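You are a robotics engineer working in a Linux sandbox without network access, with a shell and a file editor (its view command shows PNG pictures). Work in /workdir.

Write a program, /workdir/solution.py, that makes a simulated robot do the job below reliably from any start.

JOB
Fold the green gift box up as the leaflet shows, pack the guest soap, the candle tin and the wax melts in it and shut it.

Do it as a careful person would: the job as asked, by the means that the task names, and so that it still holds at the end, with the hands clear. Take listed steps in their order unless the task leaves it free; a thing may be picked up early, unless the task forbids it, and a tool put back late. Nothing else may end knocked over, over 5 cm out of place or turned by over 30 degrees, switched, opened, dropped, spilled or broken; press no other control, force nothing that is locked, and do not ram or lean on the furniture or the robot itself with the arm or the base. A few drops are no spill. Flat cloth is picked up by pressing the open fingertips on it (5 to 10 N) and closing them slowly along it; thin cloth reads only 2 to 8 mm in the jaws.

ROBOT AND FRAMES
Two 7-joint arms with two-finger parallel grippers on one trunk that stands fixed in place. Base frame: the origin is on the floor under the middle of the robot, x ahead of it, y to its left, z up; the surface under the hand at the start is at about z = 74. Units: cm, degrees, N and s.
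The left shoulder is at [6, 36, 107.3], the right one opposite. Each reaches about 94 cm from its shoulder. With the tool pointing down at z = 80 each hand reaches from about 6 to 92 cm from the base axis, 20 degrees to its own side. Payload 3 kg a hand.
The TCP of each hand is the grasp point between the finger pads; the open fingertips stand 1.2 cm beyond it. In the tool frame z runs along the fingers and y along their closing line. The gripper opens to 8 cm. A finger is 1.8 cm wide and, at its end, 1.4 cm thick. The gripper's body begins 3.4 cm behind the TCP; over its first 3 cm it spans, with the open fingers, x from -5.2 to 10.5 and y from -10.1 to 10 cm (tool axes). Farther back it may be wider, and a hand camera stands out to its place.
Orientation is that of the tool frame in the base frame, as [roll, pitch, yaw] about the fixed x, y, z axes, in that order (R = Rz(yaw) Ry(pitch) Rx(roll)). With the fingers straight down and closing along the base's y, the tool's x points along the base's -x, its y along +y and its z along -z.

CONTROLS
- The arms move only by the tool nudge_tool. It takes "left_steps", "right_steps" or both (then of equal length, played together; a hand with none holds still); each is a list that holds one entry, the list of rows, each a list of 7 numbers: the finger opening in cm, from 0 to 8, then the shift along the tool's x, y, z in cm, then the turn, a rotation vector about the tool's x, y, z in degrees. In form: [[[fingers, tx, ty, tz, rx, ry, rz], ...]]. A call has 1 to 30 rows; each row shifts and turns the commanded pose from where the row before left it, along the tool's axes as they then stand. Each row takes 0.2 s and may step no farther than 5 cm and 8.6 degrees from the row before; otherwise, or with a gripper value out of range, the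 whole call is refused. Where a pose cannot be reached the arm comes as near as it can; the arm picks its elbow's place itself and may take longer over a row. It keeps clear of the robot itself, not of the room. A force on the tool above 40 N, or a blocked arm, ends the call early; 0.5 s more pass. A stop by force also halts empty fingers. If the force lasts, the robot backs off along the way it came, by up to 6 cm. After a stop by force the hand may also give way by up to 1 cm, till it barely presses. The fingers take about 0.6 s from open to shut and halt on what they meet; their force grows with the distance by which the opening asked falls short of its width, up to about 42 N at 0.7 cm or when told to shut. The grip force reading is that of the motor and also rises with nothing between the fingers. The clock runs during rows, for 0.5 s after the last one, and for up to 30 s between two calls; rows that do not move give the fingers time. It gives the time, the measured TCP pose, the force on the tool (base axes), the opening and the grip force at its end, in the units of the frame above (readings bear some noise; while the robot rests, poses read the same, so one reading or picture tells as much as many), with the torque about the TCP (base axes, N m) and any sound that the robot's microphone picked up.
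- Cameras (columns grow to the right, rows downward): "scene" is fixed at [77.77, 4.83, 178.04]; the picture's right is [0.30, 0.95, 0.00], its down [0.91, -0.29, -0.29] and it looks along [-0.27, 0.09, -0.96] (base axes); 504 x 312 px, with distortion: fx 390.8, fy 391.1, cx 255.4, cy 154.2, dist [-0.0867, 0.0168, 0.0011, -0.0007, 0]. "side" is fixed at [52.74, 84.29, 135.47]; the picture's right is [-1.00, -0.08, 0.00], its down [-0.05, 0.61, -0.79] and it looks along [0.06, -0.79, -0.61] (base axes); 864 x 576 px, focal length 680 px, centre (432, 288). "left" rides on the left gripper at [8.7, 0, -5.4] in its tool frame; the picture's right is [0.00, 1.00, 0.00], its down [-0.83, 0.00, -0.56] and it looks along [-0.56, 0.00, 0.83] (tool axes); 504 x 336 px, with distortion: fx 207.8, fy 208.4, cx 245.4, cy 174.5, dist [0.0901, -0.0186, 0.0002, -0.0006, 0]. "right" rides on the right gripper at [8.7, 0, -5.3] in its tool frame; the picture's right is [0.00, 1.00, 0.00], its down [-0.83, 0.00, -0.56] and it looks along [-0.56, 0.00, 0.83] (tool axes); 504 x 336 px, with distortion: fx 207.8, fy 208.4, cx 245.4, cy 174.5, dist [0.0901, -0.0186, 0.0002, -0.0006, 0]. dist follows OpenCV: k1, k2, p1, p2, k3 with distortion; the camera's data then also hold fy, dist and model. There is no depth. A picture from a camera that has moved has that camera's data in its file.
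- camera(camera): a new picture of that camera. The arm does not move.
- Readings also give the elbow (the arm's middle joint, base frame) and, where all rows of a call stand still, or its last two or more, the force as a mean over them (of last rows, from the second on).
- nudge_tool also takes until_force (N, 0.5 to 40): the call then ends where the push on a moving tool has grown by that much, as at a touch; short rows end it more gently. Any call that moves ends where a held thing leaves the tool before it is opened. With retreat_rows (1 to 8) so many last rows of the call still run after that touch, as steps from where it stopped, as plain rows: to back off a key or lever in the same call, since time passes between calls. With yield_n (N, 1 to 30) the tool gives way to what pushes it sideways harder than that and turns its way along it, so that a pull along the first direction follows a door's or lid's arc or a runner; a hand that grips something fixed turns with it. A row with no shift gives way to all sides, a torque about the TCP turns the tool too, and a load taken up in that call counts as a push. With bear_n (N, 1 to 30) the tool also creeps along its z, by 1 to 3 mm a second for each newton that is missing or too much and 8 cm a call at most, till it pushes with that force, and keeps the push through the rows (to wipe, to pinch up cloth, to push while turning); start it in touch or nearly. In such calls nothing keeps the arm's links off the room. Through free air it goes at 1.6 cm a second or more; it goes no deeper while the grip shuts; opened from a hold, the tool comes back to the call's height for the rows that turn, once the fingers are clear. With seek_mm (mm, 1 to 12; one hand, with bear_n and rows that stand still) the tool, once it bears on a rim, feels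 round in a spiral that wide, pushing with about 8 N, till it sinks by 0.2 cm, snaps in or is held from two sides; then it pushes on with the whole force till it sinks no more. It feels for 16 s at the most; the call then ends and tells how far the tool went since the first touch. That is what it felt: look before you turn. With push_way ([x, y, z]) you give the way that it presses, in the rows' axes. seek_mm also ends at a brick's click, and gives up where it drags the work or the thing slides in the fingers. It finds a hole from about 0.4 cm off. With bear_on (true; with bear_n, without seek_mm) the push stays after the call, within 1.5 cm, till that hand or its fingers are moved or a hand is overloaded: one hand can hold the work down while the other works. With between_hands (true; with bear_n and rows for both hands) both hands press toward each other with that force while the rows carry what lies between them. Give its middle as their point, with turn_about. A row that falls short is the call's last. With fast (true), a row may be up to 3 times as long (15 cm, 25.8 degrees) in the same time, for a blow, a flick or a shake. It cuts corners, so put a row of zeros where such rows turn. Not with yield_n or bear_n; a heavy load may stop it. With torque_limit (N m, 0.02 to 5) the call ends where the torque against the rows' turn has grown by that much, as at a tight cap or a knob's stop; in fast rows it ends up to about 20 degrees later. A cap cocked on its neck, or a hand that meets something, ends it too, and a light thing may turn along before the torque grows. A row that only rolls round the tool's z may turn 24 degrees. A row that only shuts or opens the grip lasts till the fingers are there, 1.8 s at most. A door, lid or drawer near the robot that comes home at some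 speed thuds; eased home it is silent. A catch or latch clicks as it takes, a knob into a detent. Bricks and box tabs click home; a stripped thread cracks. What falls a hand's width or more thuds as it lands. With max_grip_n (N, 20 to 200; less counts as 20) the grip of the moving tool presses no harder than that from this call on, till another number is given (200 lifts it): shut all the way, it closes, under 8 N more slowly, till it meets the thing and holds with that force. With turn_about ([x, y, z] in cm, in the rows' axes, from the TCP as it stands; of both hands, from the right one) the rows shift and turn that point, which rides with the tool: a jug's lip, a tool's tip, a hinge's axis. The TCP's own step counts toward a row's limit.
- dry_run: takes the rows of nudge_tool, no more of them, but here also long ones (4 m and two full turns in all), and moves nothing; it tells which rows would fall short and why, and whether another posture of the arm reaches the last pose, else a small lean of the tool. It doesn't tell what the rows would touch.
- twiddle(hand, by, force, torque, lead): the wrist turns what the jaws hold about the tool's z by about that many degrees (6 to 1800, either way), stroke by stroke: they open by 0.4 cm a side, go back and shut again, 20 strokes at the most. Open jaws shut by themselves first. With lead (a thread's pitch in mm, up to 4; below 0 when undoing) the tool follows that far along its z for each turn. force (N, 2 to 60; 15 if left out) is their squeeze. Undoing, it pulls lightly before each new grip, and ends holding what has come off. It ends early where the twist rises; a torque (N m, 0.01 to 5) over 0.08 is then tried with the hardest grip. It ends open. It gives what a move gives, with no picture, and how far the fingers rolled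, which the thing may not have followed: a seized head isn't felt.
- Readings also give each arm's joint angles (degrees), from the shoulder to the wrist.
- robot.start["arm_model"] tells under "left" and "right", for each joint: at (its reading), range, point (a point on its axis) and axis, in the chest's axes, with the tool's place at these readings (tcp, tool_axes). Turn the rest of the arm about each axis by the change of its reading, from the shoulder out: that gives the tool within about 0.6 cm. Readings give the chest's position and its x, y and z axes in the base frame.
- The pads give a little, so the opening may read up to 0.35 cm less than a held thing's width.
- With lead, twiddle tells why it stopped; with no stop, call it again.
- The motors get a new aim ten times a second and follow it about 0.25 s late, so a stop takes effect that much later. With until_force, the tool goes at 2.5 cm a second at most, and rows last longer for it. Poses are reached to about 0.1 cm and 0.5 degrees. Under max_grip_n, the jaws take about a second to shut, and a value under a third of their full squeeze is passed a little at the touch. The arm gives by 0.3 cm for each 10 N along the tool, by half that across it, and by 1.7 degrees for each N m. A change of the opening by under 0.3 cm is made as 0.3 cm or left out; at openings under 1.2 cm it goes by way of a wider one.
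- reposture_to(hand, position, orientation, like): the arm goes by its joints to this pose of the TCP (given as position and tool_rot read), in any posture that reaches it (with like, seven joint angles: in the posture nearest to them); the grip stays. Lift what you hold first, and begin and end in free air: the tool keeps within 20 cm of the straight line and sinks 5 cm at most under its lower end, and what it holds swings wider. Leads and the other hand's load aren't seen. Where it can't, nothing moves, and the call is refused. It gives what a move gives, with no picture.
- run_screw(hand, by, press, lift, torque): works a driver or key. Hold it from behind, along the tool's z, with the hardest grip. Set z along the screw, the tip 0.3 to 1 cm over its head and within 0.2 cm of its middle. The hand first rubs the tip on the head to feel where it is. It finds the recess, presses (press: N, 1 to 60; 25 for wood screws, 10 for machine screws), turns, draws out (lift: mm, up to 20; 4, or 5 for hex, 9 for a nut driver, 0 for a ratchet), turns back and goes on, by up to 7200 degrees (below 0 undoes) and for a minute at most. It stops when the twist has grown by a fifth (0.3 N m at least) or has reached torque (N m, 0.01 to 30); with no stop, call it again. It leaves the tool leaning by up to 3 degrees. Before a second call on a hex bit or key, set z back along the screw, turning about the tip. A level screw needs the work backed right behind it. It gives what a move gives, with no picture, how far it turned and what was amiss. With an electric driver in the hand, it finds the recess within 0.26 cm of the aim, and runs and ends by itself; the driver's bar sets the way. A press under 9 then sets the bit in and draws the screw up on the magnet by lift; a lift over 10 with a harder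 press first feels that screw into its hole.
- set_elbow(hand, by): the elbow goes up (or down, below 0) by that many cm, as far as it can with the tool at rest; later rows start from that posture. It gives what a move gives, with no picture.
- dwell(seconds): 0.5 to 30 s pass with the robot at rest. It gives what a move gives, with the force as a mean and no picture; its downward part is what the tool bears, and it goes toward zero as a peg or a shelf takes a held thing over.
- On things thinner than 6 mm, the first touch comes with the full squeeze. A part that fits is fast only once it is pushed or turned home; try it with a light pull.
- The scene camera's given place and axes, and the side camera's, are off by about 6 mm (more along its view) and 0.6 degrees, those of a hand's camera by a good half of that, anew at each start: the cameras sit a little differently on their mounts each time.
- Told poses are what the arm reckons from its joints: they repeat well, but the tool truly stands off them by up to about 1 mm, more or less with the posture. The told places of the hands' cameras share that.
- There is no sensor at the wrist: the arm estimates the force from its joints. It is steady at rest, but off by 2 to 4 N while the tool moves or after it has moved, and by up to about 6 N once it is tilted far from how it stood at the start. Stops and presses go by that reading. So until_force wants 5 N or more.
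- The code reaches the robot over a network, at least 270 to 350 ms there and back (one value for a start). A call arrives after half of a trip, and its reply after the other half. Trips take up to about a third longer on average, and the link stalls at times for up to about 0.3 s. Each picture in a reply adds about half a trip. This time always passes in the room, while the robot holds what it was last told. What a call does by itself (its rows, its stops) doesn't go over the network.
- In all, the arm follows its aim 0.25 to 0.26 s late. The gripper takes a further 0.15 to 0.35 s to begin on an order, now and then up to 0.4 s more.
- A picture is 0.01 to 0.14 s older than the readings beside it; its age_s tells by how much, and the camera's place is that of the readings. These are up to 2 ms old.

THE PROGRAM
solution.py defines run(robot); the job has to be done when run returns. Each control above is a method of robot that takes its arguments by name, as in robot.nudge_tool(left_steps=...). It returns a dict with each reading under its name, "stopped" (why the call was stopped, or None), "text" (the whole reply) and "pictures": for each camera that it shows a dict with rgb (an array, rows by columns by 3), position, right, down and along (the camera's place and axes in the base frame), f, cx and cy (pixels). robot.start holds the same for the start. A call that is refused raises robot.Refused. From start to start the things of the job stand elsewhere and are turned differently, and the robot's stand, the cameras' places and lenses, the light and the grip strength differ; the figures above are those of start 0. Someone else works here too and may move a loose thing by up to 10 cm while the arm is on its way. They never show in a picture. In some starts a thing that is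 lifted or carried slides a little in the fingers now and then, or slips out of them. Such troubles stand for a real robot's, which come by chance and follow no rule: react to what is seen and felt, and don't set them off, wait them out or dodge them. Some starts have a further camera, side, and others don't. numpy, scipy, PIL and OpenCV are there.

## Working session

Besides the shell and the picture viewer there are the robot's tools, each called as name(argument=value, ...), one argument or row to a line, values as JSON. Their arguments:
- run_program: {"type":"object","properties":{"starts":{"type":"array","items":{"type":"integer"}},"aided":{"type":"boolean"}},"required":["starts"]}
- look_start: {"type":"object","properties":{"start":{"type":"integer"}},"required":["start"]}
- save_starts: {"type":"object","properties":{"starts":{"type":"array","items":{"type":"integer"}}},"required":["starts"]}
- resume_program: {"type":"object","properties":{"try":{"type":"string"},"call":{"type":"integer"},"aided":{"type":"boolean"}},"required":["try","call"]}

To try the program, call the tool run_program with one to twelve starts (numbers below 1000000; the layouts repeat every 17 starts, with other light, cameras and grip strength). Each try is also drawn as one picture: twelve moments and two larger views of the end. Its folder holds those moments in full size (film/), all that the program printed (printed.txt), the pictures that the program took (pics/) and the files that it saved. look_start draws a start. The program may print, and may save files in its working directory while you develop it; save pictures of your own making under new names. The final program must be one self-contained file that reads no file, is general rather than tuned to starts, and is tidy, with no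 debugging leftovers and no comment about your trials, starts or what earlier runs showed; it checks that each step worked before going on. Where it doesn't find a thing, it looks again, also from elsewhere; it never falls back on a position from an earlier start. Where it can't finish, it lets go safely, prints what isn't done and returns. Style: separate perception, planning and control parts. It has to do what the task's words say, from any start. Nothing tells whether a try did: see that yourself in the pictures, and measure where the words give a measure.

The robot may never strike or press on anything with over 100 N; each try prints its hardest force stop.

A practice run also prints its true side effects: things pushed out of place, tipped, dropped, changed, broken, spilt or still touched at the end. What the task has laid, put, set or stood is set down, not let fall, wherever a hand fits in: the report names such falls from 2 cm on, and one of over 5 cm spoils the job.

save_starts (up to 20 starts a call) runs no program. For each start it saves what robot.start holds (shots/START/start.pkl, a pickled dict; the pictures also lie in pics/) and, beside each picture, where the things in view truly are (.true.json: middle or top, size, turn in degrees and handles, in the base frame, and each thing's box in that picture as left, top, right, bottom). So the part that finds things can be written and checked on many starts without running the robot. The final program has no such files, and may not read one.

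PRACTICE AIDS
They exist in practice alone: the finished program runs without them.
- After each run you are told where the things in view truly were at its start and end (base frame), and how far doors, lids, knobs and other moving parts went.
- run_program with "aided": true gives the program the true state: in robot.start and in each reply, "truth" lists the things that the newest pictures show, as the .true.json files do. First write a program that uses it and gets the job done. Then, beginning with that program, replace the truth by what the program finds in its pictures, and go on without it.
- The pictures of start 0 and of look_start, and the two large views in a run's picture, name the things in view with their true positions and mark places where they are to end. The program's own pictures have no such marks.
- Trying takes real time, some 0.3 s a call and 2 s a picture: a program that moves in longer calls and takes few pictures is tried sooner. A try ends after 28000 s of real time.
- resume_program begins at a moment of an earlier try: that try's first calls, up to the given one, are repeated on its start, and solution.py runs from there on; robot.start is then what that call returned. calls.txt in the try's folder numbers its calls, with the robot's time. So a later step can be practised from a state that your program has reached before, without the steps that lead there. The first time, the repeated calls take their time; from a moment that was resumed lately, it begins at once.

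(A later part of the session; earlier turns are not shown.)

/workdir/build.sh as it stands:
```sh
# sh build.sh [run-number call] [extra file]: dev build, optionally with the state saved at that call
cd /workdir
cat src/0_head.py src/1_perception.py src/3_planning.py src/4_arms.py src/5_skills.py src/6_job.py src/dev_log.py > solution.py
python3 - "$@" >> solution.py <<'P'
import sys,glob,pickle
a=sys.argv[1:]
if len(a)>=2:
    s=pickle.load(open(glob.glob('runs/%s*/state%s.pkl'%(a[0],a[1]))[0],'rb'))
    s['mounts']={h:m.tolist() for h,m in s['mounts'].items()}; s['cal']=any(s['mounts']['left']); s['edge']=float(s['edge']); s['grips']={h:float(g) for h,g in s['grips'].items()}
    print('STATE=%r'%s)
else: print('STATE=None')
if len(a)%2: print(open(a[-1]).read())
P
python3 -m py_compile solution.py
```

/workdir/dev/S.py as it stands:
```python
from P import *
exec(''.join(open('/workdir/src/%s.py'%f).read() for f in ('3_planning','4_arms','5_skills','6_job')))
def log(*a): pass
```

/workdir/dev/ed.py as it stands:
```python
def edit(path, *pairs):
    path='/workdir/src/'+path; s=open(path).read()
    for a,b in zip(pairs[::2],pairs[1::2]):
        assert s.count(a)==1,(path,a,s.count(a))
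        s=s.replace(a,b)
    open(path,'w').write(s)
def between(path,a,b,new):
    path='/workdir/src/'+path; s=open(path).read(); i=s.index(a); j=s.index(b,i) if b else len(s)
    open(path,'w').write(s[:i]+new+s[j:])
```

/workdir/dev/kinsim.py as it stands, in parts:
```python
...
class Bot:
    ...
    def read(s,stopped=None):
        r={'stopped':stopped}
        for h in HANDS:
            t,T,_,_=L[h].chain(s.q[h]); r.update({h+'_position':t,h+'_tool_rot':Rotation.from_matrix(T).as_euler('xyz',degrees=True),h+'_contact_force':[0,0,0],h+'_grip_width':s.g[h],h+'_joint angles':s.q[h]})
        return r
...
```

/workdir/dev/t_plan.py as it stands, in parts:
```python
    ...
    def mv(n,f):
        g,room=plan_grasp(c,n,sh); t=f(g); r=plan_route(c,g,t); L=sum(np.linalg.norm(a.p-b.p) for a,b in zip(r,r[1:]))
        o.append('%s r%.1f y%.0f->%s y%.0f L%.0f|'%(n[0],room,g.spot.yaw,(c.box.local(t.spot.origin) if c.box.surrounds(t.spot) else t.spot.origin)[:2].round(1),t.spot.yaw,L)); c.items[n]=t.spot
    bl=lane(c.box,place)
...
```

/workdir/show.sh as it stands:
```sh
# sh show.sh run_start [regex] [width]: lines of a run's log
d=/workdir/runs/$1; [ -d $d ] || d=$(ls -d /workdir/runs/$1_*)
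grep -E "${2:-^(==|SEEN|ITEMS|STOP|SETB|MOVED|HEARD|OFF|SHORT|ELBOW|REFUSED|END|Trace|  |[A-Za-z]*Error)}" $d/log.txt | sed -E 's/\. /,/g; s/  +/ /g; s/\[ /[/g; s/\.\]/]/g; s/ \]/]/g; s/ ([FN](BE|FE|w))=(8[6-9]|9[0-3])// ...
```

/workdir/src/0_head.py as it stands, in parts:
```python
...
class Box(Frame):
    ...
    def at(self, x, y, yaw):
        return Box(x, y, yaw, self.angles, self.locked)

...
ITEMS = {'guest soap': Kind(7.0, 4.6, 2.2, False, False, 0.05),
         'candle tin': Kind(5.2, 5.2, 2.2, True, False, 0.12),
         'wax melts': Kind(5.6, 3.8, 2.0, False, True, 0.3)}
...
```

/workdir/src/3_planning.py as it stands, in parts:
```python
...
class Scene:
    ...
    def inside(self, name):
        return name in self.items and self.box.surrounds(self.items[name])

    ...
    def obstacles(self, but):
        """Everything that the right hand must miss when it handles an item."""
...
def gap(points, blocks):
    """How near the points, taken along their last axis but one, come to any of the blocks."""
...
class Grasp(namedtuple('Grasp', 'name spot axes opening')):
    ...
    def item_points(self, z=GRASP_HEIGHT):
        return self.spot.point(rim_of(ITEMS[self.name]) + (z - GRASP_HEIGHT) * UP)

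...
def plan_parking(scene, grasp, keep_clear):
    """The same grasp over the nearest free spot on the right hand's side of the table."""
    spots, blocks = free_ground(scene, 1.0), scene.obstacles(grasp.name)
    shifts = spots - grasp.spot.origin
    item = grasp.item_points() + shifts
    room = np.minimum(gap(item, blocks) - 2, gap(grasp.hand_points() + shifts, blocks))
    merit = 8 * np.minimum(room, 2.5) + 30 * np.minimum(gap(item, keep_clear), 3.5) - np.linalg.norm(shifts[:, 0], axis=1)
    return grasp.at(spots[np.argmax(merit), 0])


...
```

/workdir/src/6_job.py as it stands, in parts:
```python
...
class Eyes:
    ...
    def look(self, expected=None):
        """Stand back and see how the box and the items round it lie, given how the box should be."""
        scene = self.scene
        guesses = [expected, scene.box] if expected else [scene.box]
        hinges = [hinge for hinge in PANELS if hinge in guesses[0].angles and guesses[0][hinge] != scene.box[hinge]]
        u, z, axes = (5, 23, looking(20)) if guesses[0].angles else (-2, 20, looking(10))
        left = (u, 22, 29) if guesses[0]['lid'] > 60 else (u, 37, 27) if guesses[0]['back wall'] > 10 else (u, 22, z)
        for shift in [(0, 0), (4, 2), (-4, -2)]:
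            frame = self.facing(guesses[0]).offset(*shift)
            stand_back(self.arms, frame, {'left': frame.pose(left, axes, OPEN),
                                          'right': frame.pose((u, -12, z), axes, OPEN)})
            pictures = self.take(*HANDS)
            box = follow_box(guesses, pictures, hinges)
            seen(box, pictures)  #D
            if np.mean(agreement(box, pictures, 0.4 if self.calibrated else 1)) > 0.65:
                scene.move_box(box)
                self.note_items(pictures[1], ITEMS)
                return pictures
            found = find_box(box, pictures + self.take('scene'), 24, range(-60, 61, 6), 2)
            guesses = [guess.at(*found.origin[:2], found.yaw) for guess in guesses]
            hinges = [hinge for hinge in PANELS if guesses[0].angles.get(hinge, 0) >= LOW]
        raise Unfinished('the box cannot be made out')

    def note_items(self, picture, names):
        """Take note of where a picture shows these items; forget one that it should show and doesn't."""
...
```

```bash
cd /workdir/dev; python3 - <<'E'
from ed import *
edit('6_job.py',"                self.note_items(pictures[1], ITEMS)\n","                self.note_items(pictures[1], [name for name in ITEMS if box['lid'] < 20 or not scene.inside(name)])\n")
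E
cd ..; sh build.sh; cd dev; sed -i "s/L=sum(np.linalg.norm(a.p-b.p) for a,b in zip(r,r\[1:\]))/L=sum(np.linalg.norm(a.p-b.p) for a,b in zip(r,r[1:])); L=L*1000+sum(gap(g.at(a.p+k*(b.p-a.p)).item_points(),[q for q in c.obstacles(n) if q.height<3])<0 for a,b in zip(r,r[1:]) for k in np.linspace(0,1,8))*0.1; ov=round(L%1000%1*10)/" t_plan.py; python3 - <<'E'
s=open('/workdir/dev/t_plan.py').read()
import re
a=s.index('L=L*1000'); b=s.index('\n',a)
s=s[:a]+"ov=sum(gap(g.at(a.p+k*(b.p-a.p),g.spot.yaw if j<1 else t.spot.yaw).item_points(),[q for q in c.obstacles(n) if q.height<3])<0 for j,(a,b) in enumerate(zip(r,r[1:])) for k in np.linspace(0,1,8))"+s[b:]
s=s.replace("y%.0f L%.0f|'","y%.0f L%.0f o%d|'").replace("t.spot.yaw,L))","t.spot.yaw,L,ov))")
open('/workdir/dev/t_plan.py','w').write(s)
E
python3 t_plan.py | cut -c1-330
```

```text
0 36.15 47.65 g r1.4 y162->[ 70.2 -20. ] y162 L11 o0| c r1.4 y90->[ 50.2 -25. ] y90 L5 o0| # g r1.4 y162->[2.3 3.2] y96 L42 o0| c r1.4 y90->[-3.7  2.5] y6 L35 o0| w r1.4 y178->[ 0.  -3.8] y96 L35 o0| True 1.3s
1 35.05 51.05 g r1.4 y46->[ 42. -25.] y46 L9 o0| # g r1.4 y46->[2.3 3.2] y96 L43 o0| c r1.4 y75->[-3.7  2.5] y6 L43 o0| w r1.4 y150->[ 0.  -3.8] y96 L43 o0| True 1.3s
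2 29.75 47.5 c r1.4 y90->[ 68.8 -20. ] y90 L8 o0| w r1.4 y150->[ 51.8 -26. ] y150 L10 o0| g r1.4 y120->[ 39.8 -26. ] y120 L8 o0| # g r1.4 y120->[2.3 3.2] y96 L42 o0| c r1.4 y90->[-3.7  2.5] y6 L45 o0| w r1.4 y150->[ 0.  -3.8] y96 L30 o0| True 1.6s
3 40.349999999999994 56.349999999999994 g r1.4 y123->[ 47.3 -25. ] y123 L9 o0| # g r1.4 y123->[2.3 3.2] y96 L43 o0| c r1.4 y90->[-3.7  2.5] y6 L45 o0| w r1.4 y179->[ 0.  -3.8] y96 L28 o0| True 1.3s
4 31.25 49.0 g r1.4 y70->[ 67.2 -25. ] y70 L3 o0| # g r1.4 y70->[2.3 3.2] y96 L42 o0| c r1.4 y90->[-3.7  2.5] y6 L45 o0| w r1.4 y177->[ 0.  -3.8] y96 L30 o0| True 1.3s
5 35.15 51.15 g r1.4 y158->[ 45.2 -24. ] y158 L7 o0| w r1.4 y165->[ 63.2 -24. ] y165 L3 o0| # g r1.4 y158->[2.3 3.2] y96 L40 o0| c r1.4 y90->[-3.7  2.5] y6 L43 o0| w r1.4 y165->[ 0.  -3.8] y96 L32 o0| True 1.5s
6 34.75 50.75 g r1.4 y154->[ 55.8 -31. ] y154 L15 o0| # g r1.4 y154->[2.3 3.2] y96 L44 o0| c r1.4 y90->[-3.7  2.5] y6 L51 o0| w r1.4 y111->[ 0.  -3.8] y96 L39 o0| True 1.3s
7 41.55 53.05 g r1.4 y101->[ 62.6 -25. ] y101 L4 o0| w r1.4 y21->[ 72.6 -32. ] y21 L31 o11| # g r1.4 y101->[2.3 3.2] y96 L39 o0| c r1.4 y90->[-3.7  2.5] y6 L48 o0| w r1.4 y21->[ 0.  -3.8] y96 L43 o0| True 1.3s
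8 44.65 60.65 c r1.4 y90->[ 52.6 -23. ] y90 L9 o0| w r1.4 y52->[ 66.6 -24. ] y52 L3 o0| # g r1.4 y96->[ 72.6 -33. ] y96 L24 o0| g r1.4 y96->[2.3 3.2] y96 L48 o0| c r1.4 y90->[-3.7  2.5] y6 L36 o0| w r1.4 y52->[ 0.  -3.8] y96 L30 o0| True 0.8s
9 45.05 60.55 c r1.4 y90->[ 70. -38.] y90 L25 o3| # g r0.6 y88->[2.3 3.2] y96 L39 o0| c r1.4 y60->[-3.7  2.5] y6 L56 o0| w r1.4 y153->[ 0.  -3.8] y96 L34 o0| True 0.7s
10 40.150000000000006 56.150000000000006 g r1.4 y102->[ 52.2 -25. ] y102 L4 o0| c r1.4 y90->[ 60.2 -33. ] y90 L35 o0| # g r1.4 y102->[2.3 3.2] y96 L40 o0| c r1.4 y90->[-3.7  2.5] y6 L45 o0| w r1.4 y92->[ 0.  -3.8] y96 L31 o0| True 0.8s
11 39.05 55.05 w r1.4 y165->[ 59. -24.] y165 L20 o0| # g r1.4 y116->[2.3 3.2] y96 L42 o0| c r1.4 y30->[ 72. -21.] y30 L18 o0| c r1.4 y90->[-3.7  2.5] y6 L42 o0| w r1.4 y165->[ 0.  -3.8] y96 L30 o0| True 0.8s
12 31.15 48.0 g r1.4 y165->[ 60.2 -26. ] y165 L10 o0| c r1.4 y120->[ 43.2 -25. ] y120 L14 o0| w r1.4 y106->[ 38.2 -34. ] y106 L25 o0| # g r1.4 y165->[2.3 3.2] y96 L39 o0| c r1.4 y90->[-3.7  2.5] y6 L36 o0| w r1.4 y106->[ 0.  -3.8] y96 L41 o0| True 0.9s
13 30.15 43.5 g r1.4 y124->[ 44.2 -28. ] y124 L5 o0| c r1.4 y90->[ 64.2 -24. ] y90 L12 o0| # g r1.4 y124->[2.3 3.2] y96 L38 o0| c r1.4 y90->[-3.7  2.5] y6 L45 o0| w r1.4 y172->[ 0.  -3.8] y96 L39 o0| True 0.8s
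14 35.15 48.65 c r1.4 y90->[ 44.2 -28. ] y90 L5 o0| # g r1.4 y10->[2.3 3.2] y96 L46 o0| c r1.4 y90->[-3.7  2.5] y6 L39 o0| w r1.4 y76->[ 0.  -3.8] y96 L37 o0| True 0.7s
15 44.650000000000006 60.650000000000006 g r1.4 y77->[ 63.6 -25. ] y77 L13 o0| # g r1.4 y77->[2.3 3.2] y96 L38 o0| c r1.4 y90->[-3.7  2.5] y6 L45 o0| w r1.4 y90->[ 72.6 -20. ] y90 L8 o0| w r1.4 y90->[ 0.  -3.8] y96 L29 o0| True 0.8s
16 44.650000000000006 60.650000000000006 # g r1.4 y53->[2.3 3.2] y96 L40 o0| c r1.4 y15->[ 72.6 -28. ] y15 L16 o0| c r1.4 y90->[-3.7  2.5] y6 L44 o0| w r1.4 y161->[ 0.  -3.8] y96 L46 o0| True 0.7s
```

```bash
cd /workdir/dev; python3 - <<'E'
from ed import *
edit('3_planning.py',
"    merit = 8 * np.minimum(room, 2.5) + 30 * np.minimum(gap(item, keep_clear), 3.5) - np.linalg.norm(shifts[:, 0], axis=1)\n",
"""    passing = np.min([gap(item - part * shifts, blocks) for part in np.arange(0.1, 1, 0.1)], axis=0)
    merit = (8 * np.minimum(room, 2.5) + 30 * np.minimum(gap(item, keep_clear), 3.5) + 6 * np.minimum(passing, 0.5)
             - np.linalg.norm(shifts[:, 0], axis=1))
""")
E
cd ..; sh build.sh; cd dev; python3 t_plan.py 7 9 10 12| cut -c1-330
```

```text
7 41.55 53.05 g r1.4 y101->[ 62.6 -25. ] y101 L4 o0| w r1.4 y21->[ 50.6 -24. ] y21 L32 o0| # g r1.4 y101->[2.3 3.2] y96 L39 o0| c r1.4 y90->[-3.7  2.5] y6 L48 o0| w r1.4 y21->[ 0.  -3.8] y96 L31 o0| True 0.8s
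9 45.05 60.55 c r1.4 y90->[ 72. -38.] y90 L20 o2| # g r0.6 y88->[2.3 3.2] y96 L39 o0| c r1.4 y60->[-3.7  2.5] y6 L59 o0| w r1.4 y153->[ 0.  -3.8] y96 L34 o0| True 0.7s
10 40.150000000000006 56.150000000000006 g r1.4 y102->[ 52.2 -25. ] y102 L4 o0| c r1.4 y90->[ 63.2 -34. ] y90 L37 o0| # g r1.4 y102->[2.3 3.2] y96 L40 o0| c r1.4 y90->[-3.7  2.5] y6 L47 o0| w r1.4 y92->[ 0.  -3.8] y96 L31 o0| True 0.8s
12 31.15 48.0 g r1.4 y165->[ 60.2 -26. ] y165 L10 o0| c r1.4 y120->[ 43.2 -25. ] y120 L14 o0| w r1.4 y106->[ 38.2 -34. ] y106 L25 o0| # g r1.4 y165->[2.3 3.2] y96 L39 o0| c r1.4 y90->[-3.7  2.5] y6 L36 o0| w r1.4 y106->[ 0.  -3.8] y96 L41 o0| True 1.0s
```

run_program(
  starts=[0,1,2,3,13,7],
  aided=true,
)

```text
start 0: the program ran to its end; ended at 401 s after 192 calls; force stops 0; side effects: none; picture: runs/088_start0/film.png
truly, at the start (base frame, cm): green gift box middle [54.9, 8.1, 74.1], turned 4.0 degrees; guest soap middle [69.3, -9.3, 75.1], turned -18.0 degrees; green gift box inside top [54.9, 8.3, 74.3], turned 4.0 degrees; candle tin middle [51.2, -20.0, 75.1], turned -138.0 degrees; wax melts middle [61.3, -27.9, 75.0], turned -2.0 degrees; green gift box right back ear middle [64.7, 20.0, 74.1], turned to 0.0 degrees (shut 90.0, open 0.0); green gift box back wall middle [54.1, 19.2, 74.1], turned to -0.0 degrees (shut 90.0, open 0.0); green gift box right lid wing middle [62.9, 30.9, 74.1], turned to 0.0 degrees (shut 90.0, open 0.0); gift box leaflet middle [83.7, 25.0, 87.3], turned -107.0 degrees; green gift box lid middle [53.3, 29.9, 74.1], turned to 0.0 degrees (shut 90.0, open 0.0); green gift box right side middle [65.5, 8.9, 74.1], turned to -0.0 degrees (shut 90.0, open 0.0); green gift box left back ear middle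 [43.5, 18.4, 74.1], turned to 0.0 degrees (shut 90.0, open 0.0); green gift box left lid wing middle [43.7, 29.5, 74.1], turned to 0.0 degrees (shut 90.0, open 0.0); green gift box lid flap middle [52.6, 40.0, 74.1], turned to 0.0 degrees (shut 90.0, open 0.0); green gift box left side middle [44.2, 7.3, 74.1], turned to -0.0 degrees (shut 90.0, open 0.0); green gift box inner wall middle [56.1, -8.7, 74.1], turned to 0.0 degrees (shut 90.0, open 0.0)
truly, at the end (base frame, cm): green gift box middle [50.0, 4.8, 74.2], turned 6.0 degrees; guest soap middle [72.2, -22.9, 75.1], turned -18.0 degrees; green gift box inside top [50.0, 5.0, 74.3], turned 6.0 degrees; candle tin middle [50.1, -25.1, 75.1], turned -138.0 degrees; wax melts middle [61.3, -27.9, 75.0], turned -2.0 degrees; green gift box left back ear middle [43.1, 12.6, 77.3], turned to 89.5 degrees (shut 90.0, open 0.0); green gift box back wall middle [48.9, 16.0, 74.1], turned to -0.0 degrees (shut 90.0, open 0.0); green gift box right back ear middle [57.8, 16.8, 76.5], turned to -5.2 degrees (shut 90.0, open 0.0); green gift box left lid wing middle [40.2, 26.1, 76.1], turned to 90.2 degrees (shut 90.0, open 0.0); green gift box lid middle [47.9, 26.6, 74.1], turned to 0.0 degrees (shut 90.0, open 0.0); green gift box right lid wing middle [55.5, 27.6, 76.1], turned to 90.3 degrees (shut 90.0, open 0.0); green gift box front wall middle [51.1, -6.3, 74.2], turned to 0.0 degrees (shut 90.0, open 0.0); green gift box left front ear middle [42.3, -7.2, 76.5], turned to -1.0 degrees (shut 90.0, open 0.0); green gift box right front ear middle [59.9, -5.5, 76.6], turned to -5.2 degrees (shut 90.0, open 0.0); green gift box wall top middle [51.4, -9.1, 74.2], turned to -0.1 degrees (shut 90.0, open 0.0);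 green gift box inner wall middle [51.6, -11.9, 74.1], turned to 0.1 degrees (shut 90.0, open 0.0)
truly, parts that move: green gift box right back ear turns from 90 (shut) to 0 (open) degrees: 0 at the start, -15.9 to 0 on the way, -5.2 at the end; green gift box back wall turns from 90 (shut) to 0 (open) degrees: -0 at the start, -0 to -0 on the way, -0 at the end; green gift box right lid wing turns from 90 (shut) to 0 (open) degrees: 0 at the start, 0 to 162.9 on the way, 90.3 at the end; green gift box lid turns from 90 (shut) to 0 (open) degrees: 0 at the start, 0 to 0 on the way, 0 at the end; green gift box right side turns from 90 (shut) to 0 (open) degrees: -0 at the start, -0 to 144.6 on the way, 78.6 at the end; green gift box left back ear turns from 90 (shut) to 0 (open) degrees: 0 at the start, -10.3 to 168.4 on the way, 89.5 at the end; green gift box left lid wing turns from 90 (shut) to 0 (open) degrees: 0 at the start, 0 to 164.8 on the way, 90.2 at the end; green gift box lid flap turns from 90 (shut) to 0 (open) degrees: 0 at the start, 0 to 0.1 on the way, 0.1 at the end
Setback: left hand out of reach, approached as far as the arm can: row 3 (row 3: joint 6, 7 at its end (1 is at the shoulder); short by 2.5 cm and 1.0 degrees)
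Setback: left hand out of reach, approached as far as the arm can: row 1 (row 1: joint 6, 7 at its end (1 is at the shoulder); short by 2.3 cm and 1.0 degrees)
Stopped: left hand out of reach, approached as far as the arm can: row 1 (row 1: joint 6, 7 at its end (1 is at the shoulder); short by 2.9 cm and 1.0 degrees). Not done: fold the box, pack the guest soap, pack the candle tin, pack the wax melts, shut the box.

start 1: the program ran to its end; ended at 783 s after 383 calls; force stops 3, the hardest at 51 N; side effects: none; picture: runs/088_start1/film.png
truly, at the start (base frame, cm): green gift box middle [57.3, 4.2, 74.1], turned -13.0 degrees; guest soap middle [42.4, -15.7, 75.1], turned 46.0 degrees; green gift box inside top [57.3, 4.3, 74.3], turned -13.0 degrees; candle tin middle [71.3, -14.5, 75.1], turned -150.0 degrees; wax melts middle [74.8, -27.8, 75.0], turned -30.0 degrees; green gift box back wall middle [59.9, 15.0, 74.1], turned to -0.0 degrees (shut 90.0, open 0.0); green gift box left back ear middle [49.5, 17.4, 74.1], turned to 0.0 degrees (shut 90.0, open 0.0); green gift box inner wall middle [53.4, -12.2, 74.1], turned to 0.0 degrees (shut 90.0, open 0.0); green gift box lid middle [62.3, 25.4, 74.1], turned to 0.0 degrees (shut 90.0, open 0.0); green gift box left side middle [46.9, 6.6, 74.1], turned to 0.0 degrees (shut 90.0, open 0.0); green gift box left lid wing middle [53.0, 27.9, 74.1], turned to 0.0 degrees (shut 90.0, open 0.0); green gift box wall top middle [54.1, -9.5, 74.1], turned to -0.0 degrees (shut 90.0, open 0.0); green gift box right back ear middle [70.2, 12.5, 74.1], turned to 0.0 degrees (shut 90.0, open 0.0); green gift box front wall middle [54.7, -6.7, 74.1], turned to -0.0 degrees (shut 90.0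, open 0.0); green gift box right lid wing middle [71.8, 23.5, 74.1], turned to 0.0 degrees (shut 90.0, open 0.0); green gift box left front ear middle [44.3, -4.3, 74.1], turned to -0.0 degrees (shut 90.0, open 0.0)
truly, at the end (base frame, cm): green gift box middle [57.6, -1.9, 74.2], turned 3.0 degrees; guest soap middle [42.3, -25.1, 75.1], turned 46.0 degrees; green gift box inside top [57.6, -1.7, 74.3], turned 3.0 degrees; candle tin middle [63.5, -25.0, 75.1], turned -150.0 degrees; wax melts middle [74.8, -27.8, 75.0], turned -30.0 degrees; green gift box inner wall middle [58.2, -11.2, 79.5], turned to 69.4 degrees (shut 90.0, open 0.0); green gift box wall top middle [58.3, -13.6, 78.5], turned to 40.6 degrees (shut 90.0, open 0.0); green gift box right front ear middle [63.8, -9.8, 77.2], turned to 91.4 degrees (shut 90.0, open 0.0); green gift box right lid wing middle [64.0, 20.7, 76.1], turned to 91.2 degrees (shut 90.0, open 0.0); green gift box front wall middle [58.2, -12.1, 76.1], turned to 52.1 degrees (shut 90.0, open 0.0); green gift box left front ear middle [52.3, -10.6, 77.2], turned to 88.6 degrees (shut 90.0, open 0.0); green gift box lid middle [56.3, 19.9, 74.2], turned to -0.0 degrees (shut 90.0, open 0.0); green gift box right back ear middle [63.0, 6.7, 77.1], turned to 90.2 degrees (shut 90.0, open 0.0); green gift box right side middle [66.2, -1.4, 76.6], turned to 79.1 degrees (shut 90.0, open 0.0); green gift box left lid wing middle [48.6, 19.8, 76.1], turned to 89.7 degrees (shut 90.0, open 0.0); green gift box lid flap middle [55.7, 29.9, 74.8], turned to 18.8 degrees (shut 90.0, open 0.0)
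truly, parts that move: green gift box back wall turns from 90 (shut) to 0 (open) degrees: -0 at the start, -1.1 to 0.2 on the way, 0 at the end; green gift box left back ear turns from 90 (shut) to 0 (open) degrees: 0 at the start, -10.2 to 168 on the way, 89.6 at the end; green gift box inner wall turns from 90 (shut) to 0 (open) degrees: 0 at the start, 0 to 126.5 on the way, 69.4 at the end; green gift box lid turns from 90 (shut) to 0 (open) degrees: 0 at the start, -0.2 to 1.2 on the way, -0 at the end; green gift box left side turns from 90 (shut) to 0 (open) degrees: 0 at the start, 0 to 141.7 on the way, 78.8 at the end; green gift box left lid wing turns from 90 (shut) to 0 (open) degrees: 0 at the start, 0 to 164.9 on the way, 89.7 at the end; green gift box wall top turns from 90 (shut) to 0 (open) degrees: -0 at the start, -0.1 to 74.3 on the way, 40.6 at the end; green gift box right back ear turns from 90 (shut) to 0 (open) degrees: 0 at the start, -16.3 to 170.3 on the way, 90.2 at the end
Setback: stopped in row 6 (right hand): the force on the tool passed its limit at 40 N (the readings are from after the stop); the commanded pose is now the measured one
Setback: stopped in row 3 (right hand): the force on the tool passed its limit at 49 N (the readings are from after the stop); the commanded pose is now the measured one
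Setback: stopped in row 3 (right hand): the force on the tool passed its limit at 51 N (the readings are from after the stop); the commanded pose is now the measured one
Stopped: could not lock the front wall. Not done: fold the box, pack the guest soap, pack the candle tin, pack the wax melts, shut the box.

start 2: the program ran to its end; ended at 494 s after 242 calls; force stops 0; side effects: none; picture: runs/088_start2/film.png
truly, at the start (base frame, cm): green gift box middle [59.5, 12.6, 74.1], turned 3.0 degrees; guest soap middle [42.4, -18.4, 75.1], turned 120.0 degrees; green gift box inside top [59.4, 12.7, 74.3], turned 3.0 degrees; candle tin middle [62.8, -14.6, 75.1], turned -151.0 degrees; wax melts middle [51.4, -16.1, 75.0], turned -30.0 degrees; gift box leaflet middle [83.5, 23.8, 87.3], turned -78.0 degrees; green gift box right back ear middle [69.5, 24.2, 74.1], turned to 0.0 degrees (shut 90.0, open 0.0); green gift box right side middle [70.1, 13.1, 74.1], turned to -0.0 degrees (shut 90.0, open 0.0); green gift box back wall middle [58.9, 23.7, 74.1], turned to -0.0 degrees (shut 90.0, open 0.0); green gift box right lid wing middle [68.0, 35.2, 74.1], turned to 0.0 degrees (shut 90.0, open 0.0); green gift box inner wall middle [60.3, -4.2, 74.1], turned to 0.0 degrees (shut 90.0, open 0.0); green gift box lid middle [58.4, 34.4, 74.1], turned to 0.0 degrees (shut 90.0, open 0.0); green gift box right front ear middle [70.6, 1.9, 74.1], turned to -0.0 degrees (shut 90.0, open 0.0); green gift box left back ear middle [48.3, 23.2, 74.1], turned to 0.0 degrees (shut 90.0, open 0.0); green gift box front wall middle [60.0, 1.4, 74.1], turned to -0.0 degrees (shut 90.0, open 0.0); green gift box left side middle [48.8, 12.0,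 74.1], turned to -0.0 degrees (shut 90.0, open 0.0)
truly, at the end (base frame, cm): green gift box middle [49.9, 4.2, 74.2], turned 5.0 degrees; guest soap middle [41.7, -26.2, 75.1], turned 120.0 degrees; green gift box inside top [49.8, 4.3, 74.3], turned 5.0 degrees; candle tin middle [71.8, -22.2, 75.1], turned -151.0 degrees; wax melts middle [52.9, -25.0, 75.0], turned -26.0 degrees; green gift box left back ear middle [43.1, 12.0, 77.3], turned to 88.9 degrees (shut 90.0, open 0.0); green gift box back wall middle [48.9, 15.3, 74.1], turned to -0.0 degrees (shut 90.0, open 0.0); green gift box right back ear middle [57.8, 16.0, 76.5], turned to -5.8 degrees (shut 90.0, open 0.0); green gift box left lid wing middle [40.2, 25.6, 76.1], turned to 89.9 degrees (shut 90.0, open 0.0); green gift box lid middle [48.0, 25.9, 74.1], turned to 0.0 degrees (shut 90.0, open 0.0); green gift box right lid wing middle [55.6, 26.9, 76.1], turned to 90.9 degrees (shut 90.0, open 0.0); green gift box left front ear middle [42.1, -7.8, 76.6], turned to -0.8 degrees (shut 90.0, open 0.0); green gift box front wall middle [50.8, -7.0, 74.2], turned to 0.0 degrees (shut 90.0, open 0.0); green gift box right front ear middle [59.7, -6.2, 76.5], turned to -5.7 degrees (shut 90.0, open 0.0); green gift box wall top middle [51.1, -9.8, 74.2], turned to -0.1 degrees (shut 90.0, open 0.0); green gift box inner wall middle [51.3, -12.6, 74.2], turned to 0.1 degrees (shut 90.0, open 0.0)
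truly, parts that move: green gift box right back ear turns from 90 (shut) to 0 (open) degrees: 0 at the start, -16.6 to 0 on the way, -5.8 at the end; green gift box right side turns from 90 (shut) to 0 (open) degrees: -0 at the start, -0 to 144.8 on the way, 78.8 at the end; green gift box back wall turns from 90 (shut) to 0 (open) degrees: -0 at the start, -0 to -0 on the way, -0 at the end; green gift box right lid wing turns from 90 (shut) to 0 (open) degrees: 0 at the start, 0 to 164.5 on the way, 90.9 at the end; green gift box inner wall turns from 90 (shut) to 0 (open) degrees: 0 at the start, 0 to 0.1 on the way, 0.1 at the end; green gift box lid turns from 90 (shut) to 0 (open) degrees: 0 at the start, 0 to 0 on the way, 0 at the end; green gift box right front ear turns from 90 (shut) to 0 (open) degrees: -0 at the start, -16.5 to 0.1 on the way, -5.7 at the end; green gift box left back ear turns from 90 (shut) to 0 (open) degrees: 0 at the start, -10.5 to 166.6 on the way, 88.9 at the end
Setback: the fingers came down on something
Setback: left hand out of reach, approached as far as the arm can: row 3 (row 3: joint 6, 7 at its end (1 is at the shoulder); short by 2.6 cm and 1.0 degrees)
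Setback: left hand out of reach, approached as far as the arm can: row 1 (row 1: joint 6, 7 at its end (1 is at the shoulder); short by 2.3 cm and 1.0 degrees)
Stopped: left hand out of reach, approached as far as the arm can: row 1 (row 1: joint 6, 7 at its end (1 is at the shoulder); short by 2.9 cm and 1.0 degrees). Not done: fold the box, pack the guest soap, pack the candle tin, pack the wax melts, shut the box.

start 3: the program ran to its end; ended at 708 s after 346 calls; force stops 2, the hardest at 53 N; side effects: none; picture: runs/088_start3/film.png
truly, at the start (base frame, cm): green gift box middle [65.1, 7.7, 74.1], turned -12.0 degrees; guest soap middle [53.3, -17.6, 75.1], turned -57.0 degrees; green gift box inside top [65.1, 7.8, 74.3], turned -12.0 degrees; candle tin middle [53.4, -33.8, 75.1], turned 172.0 degrees; wax melts middle [63.9, -21.4, 75.0], turned -1.0 degrees; green gift box left back ear middle [57.1, 20.8, 74.1], turned to 0.0 degrees (shut 90.0, open 0.0); green gift box left side middle [54.7, 9.9, 74.1], turned to -0.0 degrees (shut 90.0, open 0.0); green gift box back wall middle [67.5, 18.6, 74.1], turned to -0.0 degrees (shut 90.0, open 0.0); green gift box left lid wing middle [60.4, 31.4, 74.1], turned to 0.0 degrees (shut 90.0, open 0.0); green gift box lid middle [69.8, 29.0, 74.1], turned to 0.0 degrees (shut 90.0, open 0.0); green gift box left front ear middle [52.3, -1.1, 74.1], turned to -0.0 degrees (shut 90.0, open 0.0); green gift box right back ear middle [77.9, 16.3, 74.1], turned to 0.0 degrees (shut 90.0, open 0.0); green gift box front wall middle [62.7, -3.3, 74.1], turned to -0.0 degrees (shut 90.0, open 0.0); green gift box right side middle [75.5, 5.4, 74.1], turned to -0.0 degrees (shut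 90.0, open 0.0); green gift box inner wall middle [61.5, -8.8, 74.1], turned to 0.0 degrees (shut 90.0, open 0.0); green gift box wall top middle [62.1, -6.0, 74.1], turned to -0.0 degrees (shut 90.0, open 0.0)
truly, at the end (base frame, cm): green gift box middle [59.1, -1.0, 74.2], turned 0.0 degrees; guest soap middle [47.4, -25.0, 75.1], turned -56.0 degrees; green gift box inside top [59.1, -0.8, 74.3], turned 0.0 degrees; candle tin middle [53.4, -33.8, 75.1], turned 172.0 degrees; wax melts middle [64.2, -24.9, 75.0], turned -2.0 degrees; green gift box inner wall middle [59.2, -10.3, 79.5], turned to 70.2 degrees (shut 90.0, open 0.0); green gift box wall top middle [59.2, -12.7, 78.4], turned to 39.9 degrees (shut 90.0, open 0.0); green gift box right front ear middle [64.9, -9.3, 77.2], turned to 88.4 degrees (shut 90.0, open 0.0); green gift box right lid wing middle [66.7, 21.2, 76.1], turned to 90.5 degrees (shut 90.0, open 0.0); green gift box front wall middle [59.2, -11.2, 76.1], turned to 52.0 degrees (shut 90.0, open 0.0); green gift box left front ear middle [53.4, -9.4, 77.2], turned to 88.3 degrees (shut 90.0, open 0.0); green gift box lid middle [59.0, 20.8, 74.2], turned to -0.0 degrees (shut 90.0, open 0.0); green gift box right back ear middle [65.0, 7.3, 77.1], turned to 91.2 degrees (shut 90.0, open 0.0); green gift box right side middle [67.8, -0.9, 76.6], turned to 79.0 degrees (shut 90.0, open 0.0); green gift box left lid wing middle [51.3, 21.1, 76.1], turned to 88.8 degrees (shut 90.0, open 0.0); green gift box lid flap middle [59.0, 30.9, 74.8], turned to 18.6 degrees (shut 90.0, open 0.0)
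truly, parts that move: green gift box left back ear turns from 90 (shut) to 0 (open) degrees: 0 at the start, -8.3 to 169 on the way, 89 at the end; green gift box left side turns from 90 (shut) to 0 (open) degrees: -0 at the start, -0 to 141 on the way, 79 at the end; green gift box back wall turns from 90 (shut) to 0 (open) degrees: -0 at the start, -0.9 to 0.1 on the way, 0 at the end; green gift box left lid wing turns from 90 (shut) to 0 (open) degrees: 0 at the start, 0 to 163.2 on the way, 88.8 at the end; green gift box lid turns from 90 (shut) to 0 (open) degrees: 0 at the start, -0.4 to 0.3 on the way, -0 at the end; green gift box left front ear turns from 90 (shut) to 0 (open) degrees: -0 at the start, -8.1 to 167.2 on the way, 88.3 at the end; green gift box right back ear turns from 90 (shut) to 0 (open) degrees: 0 at the start, -15.9 to 165.7 on the way, 91.2 at the end; green gift box front wall turns from 90 (shut) to 0 (open) degrees: -0 at the start, -0.1 to 90.6 on the way, 52 at the end
Setback: stopped in row 3 (right hand): the force on the tool passed its limit at 53 N (the readings are from after the stop); the commanded pose is now the measured one
Setback: stopped in row 3 (right hand): the force on the tool passed its limit at 52 N (the readings are from after the stop); the commanded pose is now the measured one
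Stopped: could not lock the front wall. Not done: fold the box, pack the guest soap, pack the candle tin, pack the wax melts, shut the box.

start 13: the program ran to its end; ended at 880 s after 401 calls; force stops 0; side effects: none; picture: runs/088_start13/film.png
truly, at the start (base frame, cm): green gift box middle [46.4, 10.0, 74.1], turned -7.0 degrees; guest soap middle [43.7, -23.3, 75.1], turned 124.0 degrees; green gift box inside top [46.5, 10.1, 74.3], turned -7.0 degrees; candle tin middle [57.9, -13.5, 75.1], turned 131.0 degrees; wax melts middle [70.6, -15.6, 75.0], turned 172.0 degrees; green gift box back wall middle [47.8, 21.1, 74.1], turned to -0.0 degrees (shut 90.0, open 0.0); green gift box right back ear middle [58.4, 19.7, 74.1], turned to 0.0 degrees (shut 90.0, open 0.0); green gift box right side middle [57.0, 8.7, 74.1], turned to -0.0 degrees (shut 90.0, open 0.0); green gift box left back ear middle [37.3, 22.3, 74.1], turned to 0.0 degrees (shut 90.0, open 0.0); green gift box left side middle [35.9, 11.3, 74.1], turned to -0.0 degrees (shut 90.0, open 0.0); green gift box lid middle [49.1, 31.6, 74.1], turned to 0.0 degrees (shut 90.0, open 0.0); green gift box right lid wing middle [58.7, 30.8, 74.1], turned to 0.0 degrees (shut 90.0, open 0.0); green gift box front wall middle [45.1, -1.1, 74.1], turned to -0.0 degrees (shut 90.0, open 0.0); green gift box right front ear middle [55.6, -2.5, 74.1], turned to -0.0 degrees (shut 90.0, open 0.0); green gift box inner wall middle [44.4, -6.7, 74.1], turned to 0.0 degrees (shut 90.0, open 0.0); green gift box wall top middle [44.7, -3.9, 74.1], turned to -0.0 degrees (shut 90.0, open 0.0)
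truly, at the end (base frame, cm): green gift box middle [45.3, 4.0, 74.1], turned -1.0 degrees; guest soap middle [47.8, 7.2, 75.4], turned 89.0 degrees; green gift box inside top [45.3, 4.1, 74.3], turned -1.0 degrees; candle tin middle [41.8, 6.6, 75.4], turned -139.0 degrees; wax melts middle [45.3, 0.3, 75.3], turned 89.0 degrees; green gift box wall top middle [45.2, -4.4, 79.2], turned to 87.9 degrees (shut 90.0, open 0.0); green gift box right front ear middle [50.4, -4.5, 76.7], turned to 89.6 degrees (shut 90.0, open 0.0); green gift box front wall middle [45.2, -4.7, 76.7], turned to 89.4 degrees (shut 90.0, open 0.0); green gift box inner wall middle [45.2, -4.0, 76.7], turned to 91.3 degrees (shut 90.0, open 0.0); green gift box lid flap middle [45.2, -3.6, 76.8], turned to 86.2 degrees (shut 90.0, open 0.0); green gift box lid middle [45.3, 4.7, 79.0], turned to 93.6 degrees (shut 90.0, open 0.0); green gift box left front ear middle [39.9, -4.3, 76.7], turned to 89.6 degrees (shut 90.0, open 0.0); green gift box right lid wing middle [53.0, 4.3, 77.0], turned to 90.2 degrees (shut 90.0, open 0.0); green gift box right side middle [53.5, 3.8, 76.7], turned to 89.4 degrees (shut 90.0, open 0.0); green gift box left lid wing middle [37.6, 4.5, 77.0], turned to 90.3 degrees (shut 90.0, open 0.0); green gift box left side middle [37.1, 4.1, 76.7], turned to 89.4 degrees (shut 90.0, open 0.0)
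truly, parts that move: green gift box back wall turns from 90 (shut) to 0 (open) degrees: -0 at the start, -0.3 to 90.5 on the way, 87.5 at the end; green gift box right back ear turns from 90 (shut) to 0 (open) degrees: 0 at the start, -16.5 to 166.8 on the way, 89.5 at the end; green gift box right side turns from 90 (shut) to 0 (open) degrees: -0 at the start, -0 to 144.8 on the way, 89.4 at the end; green gift box left back ear turns from 90 (shut) to 0 (open) degrees: 0 at the start, -10.7 to 167.2 on the way, 89.4 at the end; green gift box left side turns from 90 (shut) to 0 (open) degrees: -0 at the start, -0 to 142.1 on the way, 89.4 at the end; green gift box lid turns from 90 (shut) to 0 (open) degrees: 0 at the start, -1 to 93.6 on the way, 93.6 at the end; green gift box right lid wing turns from 90 (shut) to 0 (open) degrees: 0 at the start, 0 to 163.7 on the way, 90.2 at the end; green gift box front wall turns from 90 (shut) to 0 (open) degrees: -0 at the start, -0 to 90.7 on the way, 89.4 at the end
The box is folded, packed and shut.

start 7: the program ran to its end; ended at 855 s after 391 calls; force stops 0; side effects: none; picture: runs/088_start7/film.png
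truly, at the start (base frame, cm): green gift box middle [60.3, 12.1, 74.1], turned 7.0 degrees; guest soap middle [62.8, -20.6, 75.1], turned 101.0 degrees; green gift box inside top [60.3, 12.3, 74.3], turned 7.0 degrees; candle tin middle [75.5, -21.7, 75.1], turned 33.0 degrees; wax melts middle [78.4, -7.5, 75.0], turned -159.0 degrees; green gift box left back ear middle [48.4, 21.9, 74.1], turned to 0.0 degrees (shut 90.0, open 0.0); green gift box back wall middle [59.0, 23.2, 74.1], turned to -0.0 degrees (shut 90.0, open 0.0); green gift box left side middle [49.7, 10.9, 74.1], turned to -0.0 degrees (shut 90.0, open 0.0); green gift box left lid wing middle [48.1, 33.0, 74.1], turned to 0.0 degrees (shut 90.0, open 0.0); green gift box lid middle [57.7, 33.8, 74.1], turned to 0.0 degrees (shut 90.0, open 0.0); green gift box right back ear middle [69.6, 24.4, 74.1], turned to 0.0 degrees (shut 90.0, open 0.0); green gift box left front ear middle [51.0, -0.3, 74.1], turned to -0.0 degrees (shut 90.0, open 0.0); green gift box right side middle [70.9, 13.4, 74.1], turned to -0.0 degrees (shut 90.0, open 0.0); green gift box front wall middle [61.6, 1.0, 74.1], turned to -0.0 degrees (shut 90.0, open 0.0); green gift box inner wall middle [62.3, -4.6, 74.1], turned to 0.0 degrees (shut 90.0, open 0.0); green gift box right lid wing middle [67.3, 35.3, 74.1], turned to 0.0 degrees (shut 90.0, open 0.0)
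truly, at the end (base frame, cm): green gift box middle [55.8, 7.2, 74.1], turned 8.0 degrees; guest soap middle [57.7, 10.8, 75.4], turned 98.0 degrees; green gift box inside top [55.8, 7.3, 74.3], turned 8.0 degrees; candle tin middle [51.8, 9.3, 75.4], turned -49.0 degrees; wax melts middle [56.4, 3.3, 75.3], turned -82.0 degrees; green gift box wall top middle [57.0, -1.1, 79.2], turned to 86.5 degrees (shut 90.0, open 0.0); green gift box right front ear middle [62.2, -0.4, 76.7], turned to 89.6 degrees (shut 90.0, open 0.0); green gift box lid flap middle [56.9, -0.3, 77.0], turned to 86.9 degrees (shut 90.0, open 0.0); green gift box front wall middle [57.0, -1.4, 76.7], turned to 89.4 degrees (shut 90.0, open 0.0); green gift box inner wall middle [56.9, -0.7, 76.7], turned to 92.6 degrees (shut 90.0, open 0.0); green gift box lid middle [55.7, 7.9, 79.1], turned to 92.8 degrees (shut 90.0, open 0.0); green gift box left front ear middle [51.8, -1.8, 76.7], turned to 89.6 degrees (shut 90.0, open 0.0); green gift box right lid wing middle [63.4, 8.6, 77.2], turned to 89.5 degrees (shut 90.0, open 0.0); green gift box right side middle [63.9, 8.3, 76.7], turned to 89.3 degrees (shut 90.0, open 0.0); green gift box left lid wing middle [48.1, 6.5, 77.2], turned to 88.9 degrees (shut 90.0, open 0.0); green gift box left side middle [47.7, 6.0, 76.7], turned to 89.3 degrees (shut 90.0, open 0.0)
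truly, parts that move: green gift box left back ear turns from 90 (shut) to 0 (open) degrees: 0 at the start, -6.9 to 167.1 on the way, 89.4 at the end; green gift box back wall turns from 90 (shut) to 0 (open) degrees: -0 at the start, -0.1 to 90.5 on the way, 87.5 at the end; green gift box left side turns from 90 (shut) to 0 (open) degrees: -0 at the start, -0 to 140 on the way, 89.3 at the end; green gift box left lid wing turns from 90 (shut) to 0 (open) degrees: 0 at the start, 0 to 164.5 on the way, 88.9 at the end; green gift box lid turns from 90 (shut) to 0 (open) degrees: 0 at the start, -1.1 to 92.8 on the way, 92.8 at the end; green gift box right back ear turns from 90 (shut) to 0 (open) degrees: 0 at the start, -16 to 166.7 on the way, 89.5 at the end; green gift box left front ear turns from 90 (shut) to 0 (open) degrees: -0 at the start, -6.8 to 170.9 on the way, 89.6 at the end; green gift box right side turns from 90 (shut) to 0 (open) degrees: -0 at the start, -0 to 144.6 on the way, 89.3 at the end
The box is folded, packed and shut.
```

```bash
cd /workdir; for s in 0 2; do echo "--$s"; sh show.sh 088_start$s '.' 210 | tail -9; tail -14 runs/088_start$s/q.txt | cut -d' ' -f1-15 | sed 's/, /,/g'; done 2>&1 | cut -c1-220 | head -48
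```

```text
--0
SHORT left hand out of reach, approached as far as the arm can: row 3 (row 3: joint 6, 7 at its end (1 is at the shoulder); short by 2.5 cm and 1.0 degrees) #186
SETBACK left hand out of reach, approached as far as the arm can: row 3 (row 3: joint 6, 7 at its end (1 is l[-0.49 11.64 8.68] F[-1, 1, 2] g6.5 r[-0.07 -11.11 0.33] F[-1,-2,17] g8.0 FBE=-5 FFE=-5 FS=79 NFE=-1 
SHORT left hand out of reach, approached as far as the arm can: row 2 (row 2: joint 6, 7 at its end (1 is at the shoulder); short by 1.4 cm and 1.0 degrees) #188
SHORT left hand out of reach, approached as far as the arm can: row 1 (row 1: joint 6, 7 at its end (1 is at the shoulder); short by 2.3 cm and 1.0 degrees) #189
SETBACK left hand out of reach, approached as far as the arm can: row 1 (row 1: joint 6, 7 at its end (1 is l[-0.86 12.08 10.69] F[-1, 0, 2] g6.5 r[-0.11 -11.05 8.17] F[0, 3, 0] g8.0 FBE=-5 FFE=-5 FS=79 NFE=-1 
SHORT left hand out of reach, approached as far as the arm can: row 2 (row 2: joint 6, 7 at its end (1 is at the shoulder); short by 1.4 cm and 1.0 degrees) #191
SHORT left hand out of reach, approached as far as the arm can: row 1 (row 1: joint 6, 7 at its end (1 is at the shoulder); short by 2.9 cm and 1.0 degrees) #192
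STOPPED left hand out of reach, approached as far as the arm can: row 1 (row 1: joint 6, 7 at its end (1 is at the shoulder); short by 2.9 cm and 1.0 degrees) l[-1.07 12.54 12.5] F[-1,-1, 1] g6.5 r[-0.09 -11.07
END t=400 real=308 l[-1.07 12.54 12.5] F[-1,-1, 1] g6.5 r[-0.09 -11.07 16.46] F[1,1,0] g8.0 FBE=-5 FFE=-5 NFE=-1 [50.0, 4.8] 6.0 0 #192
179 nudge_tool [22,-3,-6,150,18,30,-83] e[12,34,139] p[48,23,91]
180 nudge_tool [39,4,2,162,100,14,-140] e[14,29,138] p[33,17,81]
181 nudge_tool [39,4,2,162,99,15,-140] e[14,29,138] p[33,17,81]
182 nudge_tool [-18,43,58,131,116,-19,-176] e[32,37,127] p[41,9,79]
183 nudge_tool [-18,44,58,130,116,-20,-176] e[32,37,127] p[42,9,79]
184 nudge_tool [-29,40,61,139,114,-16,-179] e[30,41,129] p[40,15,79]
185 nudge_tool [-41,43,76,138,123,-27,-188] e[29,45,129] p[40,15,85]
186 nudge_tool [-36,50,66,120,134,-33,-209] e[32,45,125] p[48,17,84]
187 nudge_tool [-36,50,66,120,134,-33,-209] e[32,45,125] p[48,17,84]
188 nudge_tool [-38,48,68,121,134,-33,-209] e[31,46,126] p[48,17,85]
189 nudge_tool [-39,47,69,122,134,-33,-208] e[30,46,127] p[48,17,86]
190 nudge_tool [-39,47,69,122,134,-33,-208] e[30,46,127] p[48,17,86]
191 nudge_tool [-41,46,71,123,135,-33,-208] e[30,46,127] p[48,18,87]
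192 nudge_tool [-42,45,72,124,135,-33,-208] e[29,46,128] p[48,18,88]
--2
SHORT left hand out of reach, approached as far as the arm can: row 3 (row 3: joint 6, 7 at its end (1 is at the shoulder); short by 2.6 cm and 1.0 degrees) #236
SETBACK left hand out of reach, approached as far as the arm can: row 3 (row 3: joint 6, 7 at its end (1 is l[-0.68 12.03 8.61] F[0, 2, 0] g6.5 r[0.07 -10.8 0.29] F[-5,0,17] g8.0 FBE=-6 FFE=-6 FS=79 NFE=-1 NS=7
SHORT left hand out of reach, approached as far as the arm can: row 2 (row 2: joint 6, 7 at its end (1 is at the shoulder); short by 1.4 cm and 1.0 degrees) #238
SHORT left hand out of reach, approached as far as the arm can: row 1 (row 1: joint 6, 7 at its end (1 is at the shoulder); short by 2.3 cm and 1.0 degrees) #239
SETBACK left hand out of reach, approached as far as the arm can: row 1 (row 1: joint 6, 7 at its end (1 is l[-0.95 12.4 10.64] F[-1,0,-0] g6.5 r[-0.12 -10.87 8.19] F[-2, 1, 2] g8.0 FBE=-6 FFE=-6 NFE=-1 NS=76 [
SHORT left hand out of reach, approached as far as the arm can: row 2 (row 2: joint 6, 7 at its end (1 is at the shoulder); short by 1.4 cm and 1.0 degrees) #241
SHORT left hand out of reach, approached as far as the arm can: row 1 (row 1: joint 6, 7 at its end (1 is at the shoulder); short by 2.9 cm and 1.0 degrees) #242
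STOPPED left hand out of reach, approached as far as the arm can: row 1 (row 1: joint 6, 7 at its end (1 is at the shoulder); short by 2.9 cm and 1.0 degrees) l[-1.29 12.84 12.54] F[-1,0,-0] g6.5 r[-0.09 -10.95
END t=494 real=371 l[-1.29 12.84 12.54] F[-1,0,-0] g6.5 r[-0.09 -10.95 16.41] F[-1, 0, 0] g8.0 FBE=-6 FFE=-6 NFE=-1 [49.9, 4.2] 5.0 0 #242
229 nudge_tool [21,-3,-4,150,18,30,-84] e[13,34,139] p[48,22,91]
230 nudge_tool [37,4,4,161,100,14,-141] e[14,29,138] p[33,17,81]
231 nudge_tool [37,4,4,162,98,15,-140] e[14,29,138] p[33,17,81]
232 nudge_tool [-18,44,59,131,114,-20,-175] e[32,37,127] p[41,9,79]
233 nudge_tool [-19,45,60,130,114,-21,-176] e[32,38,127] p[42,9,79]
234 nudge_tool [-29,42,62,139,114,-18,-179] e[30,41,128] p[40,15,79]
235 nudge_tool [-41,44,77,138,122,-28,-187] e[29,45,129] p[40,15,85]
236 nudge_tool [-36,50,66,120,133,-33,-209] e[32,45,125] p[48,17,84]
237 nudge_tool [-36,50,66,120,133,-33,-209] e[32,45,125] p[48,17,84]
238 nudge_tool [-38,49,68,121,133,-33,-209] e[31,46,126] p[48,17,85]
239 nudge_tool [-39,47,69,122,134,-33,-208] e[30,46,127] p[48,17,86]
240 nudge_tool [-39,47,69,122,134,-33,-208] e[30,46,127] p[48,17,86]
241 nudge_tool [-41,46,71,123,134,-33,-208] e[30,46,127] p[48,17,87]
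242 nudge_tool [-42,45,73,124,135,-33,-208] e[29,46,128] p[47,17,88]
```

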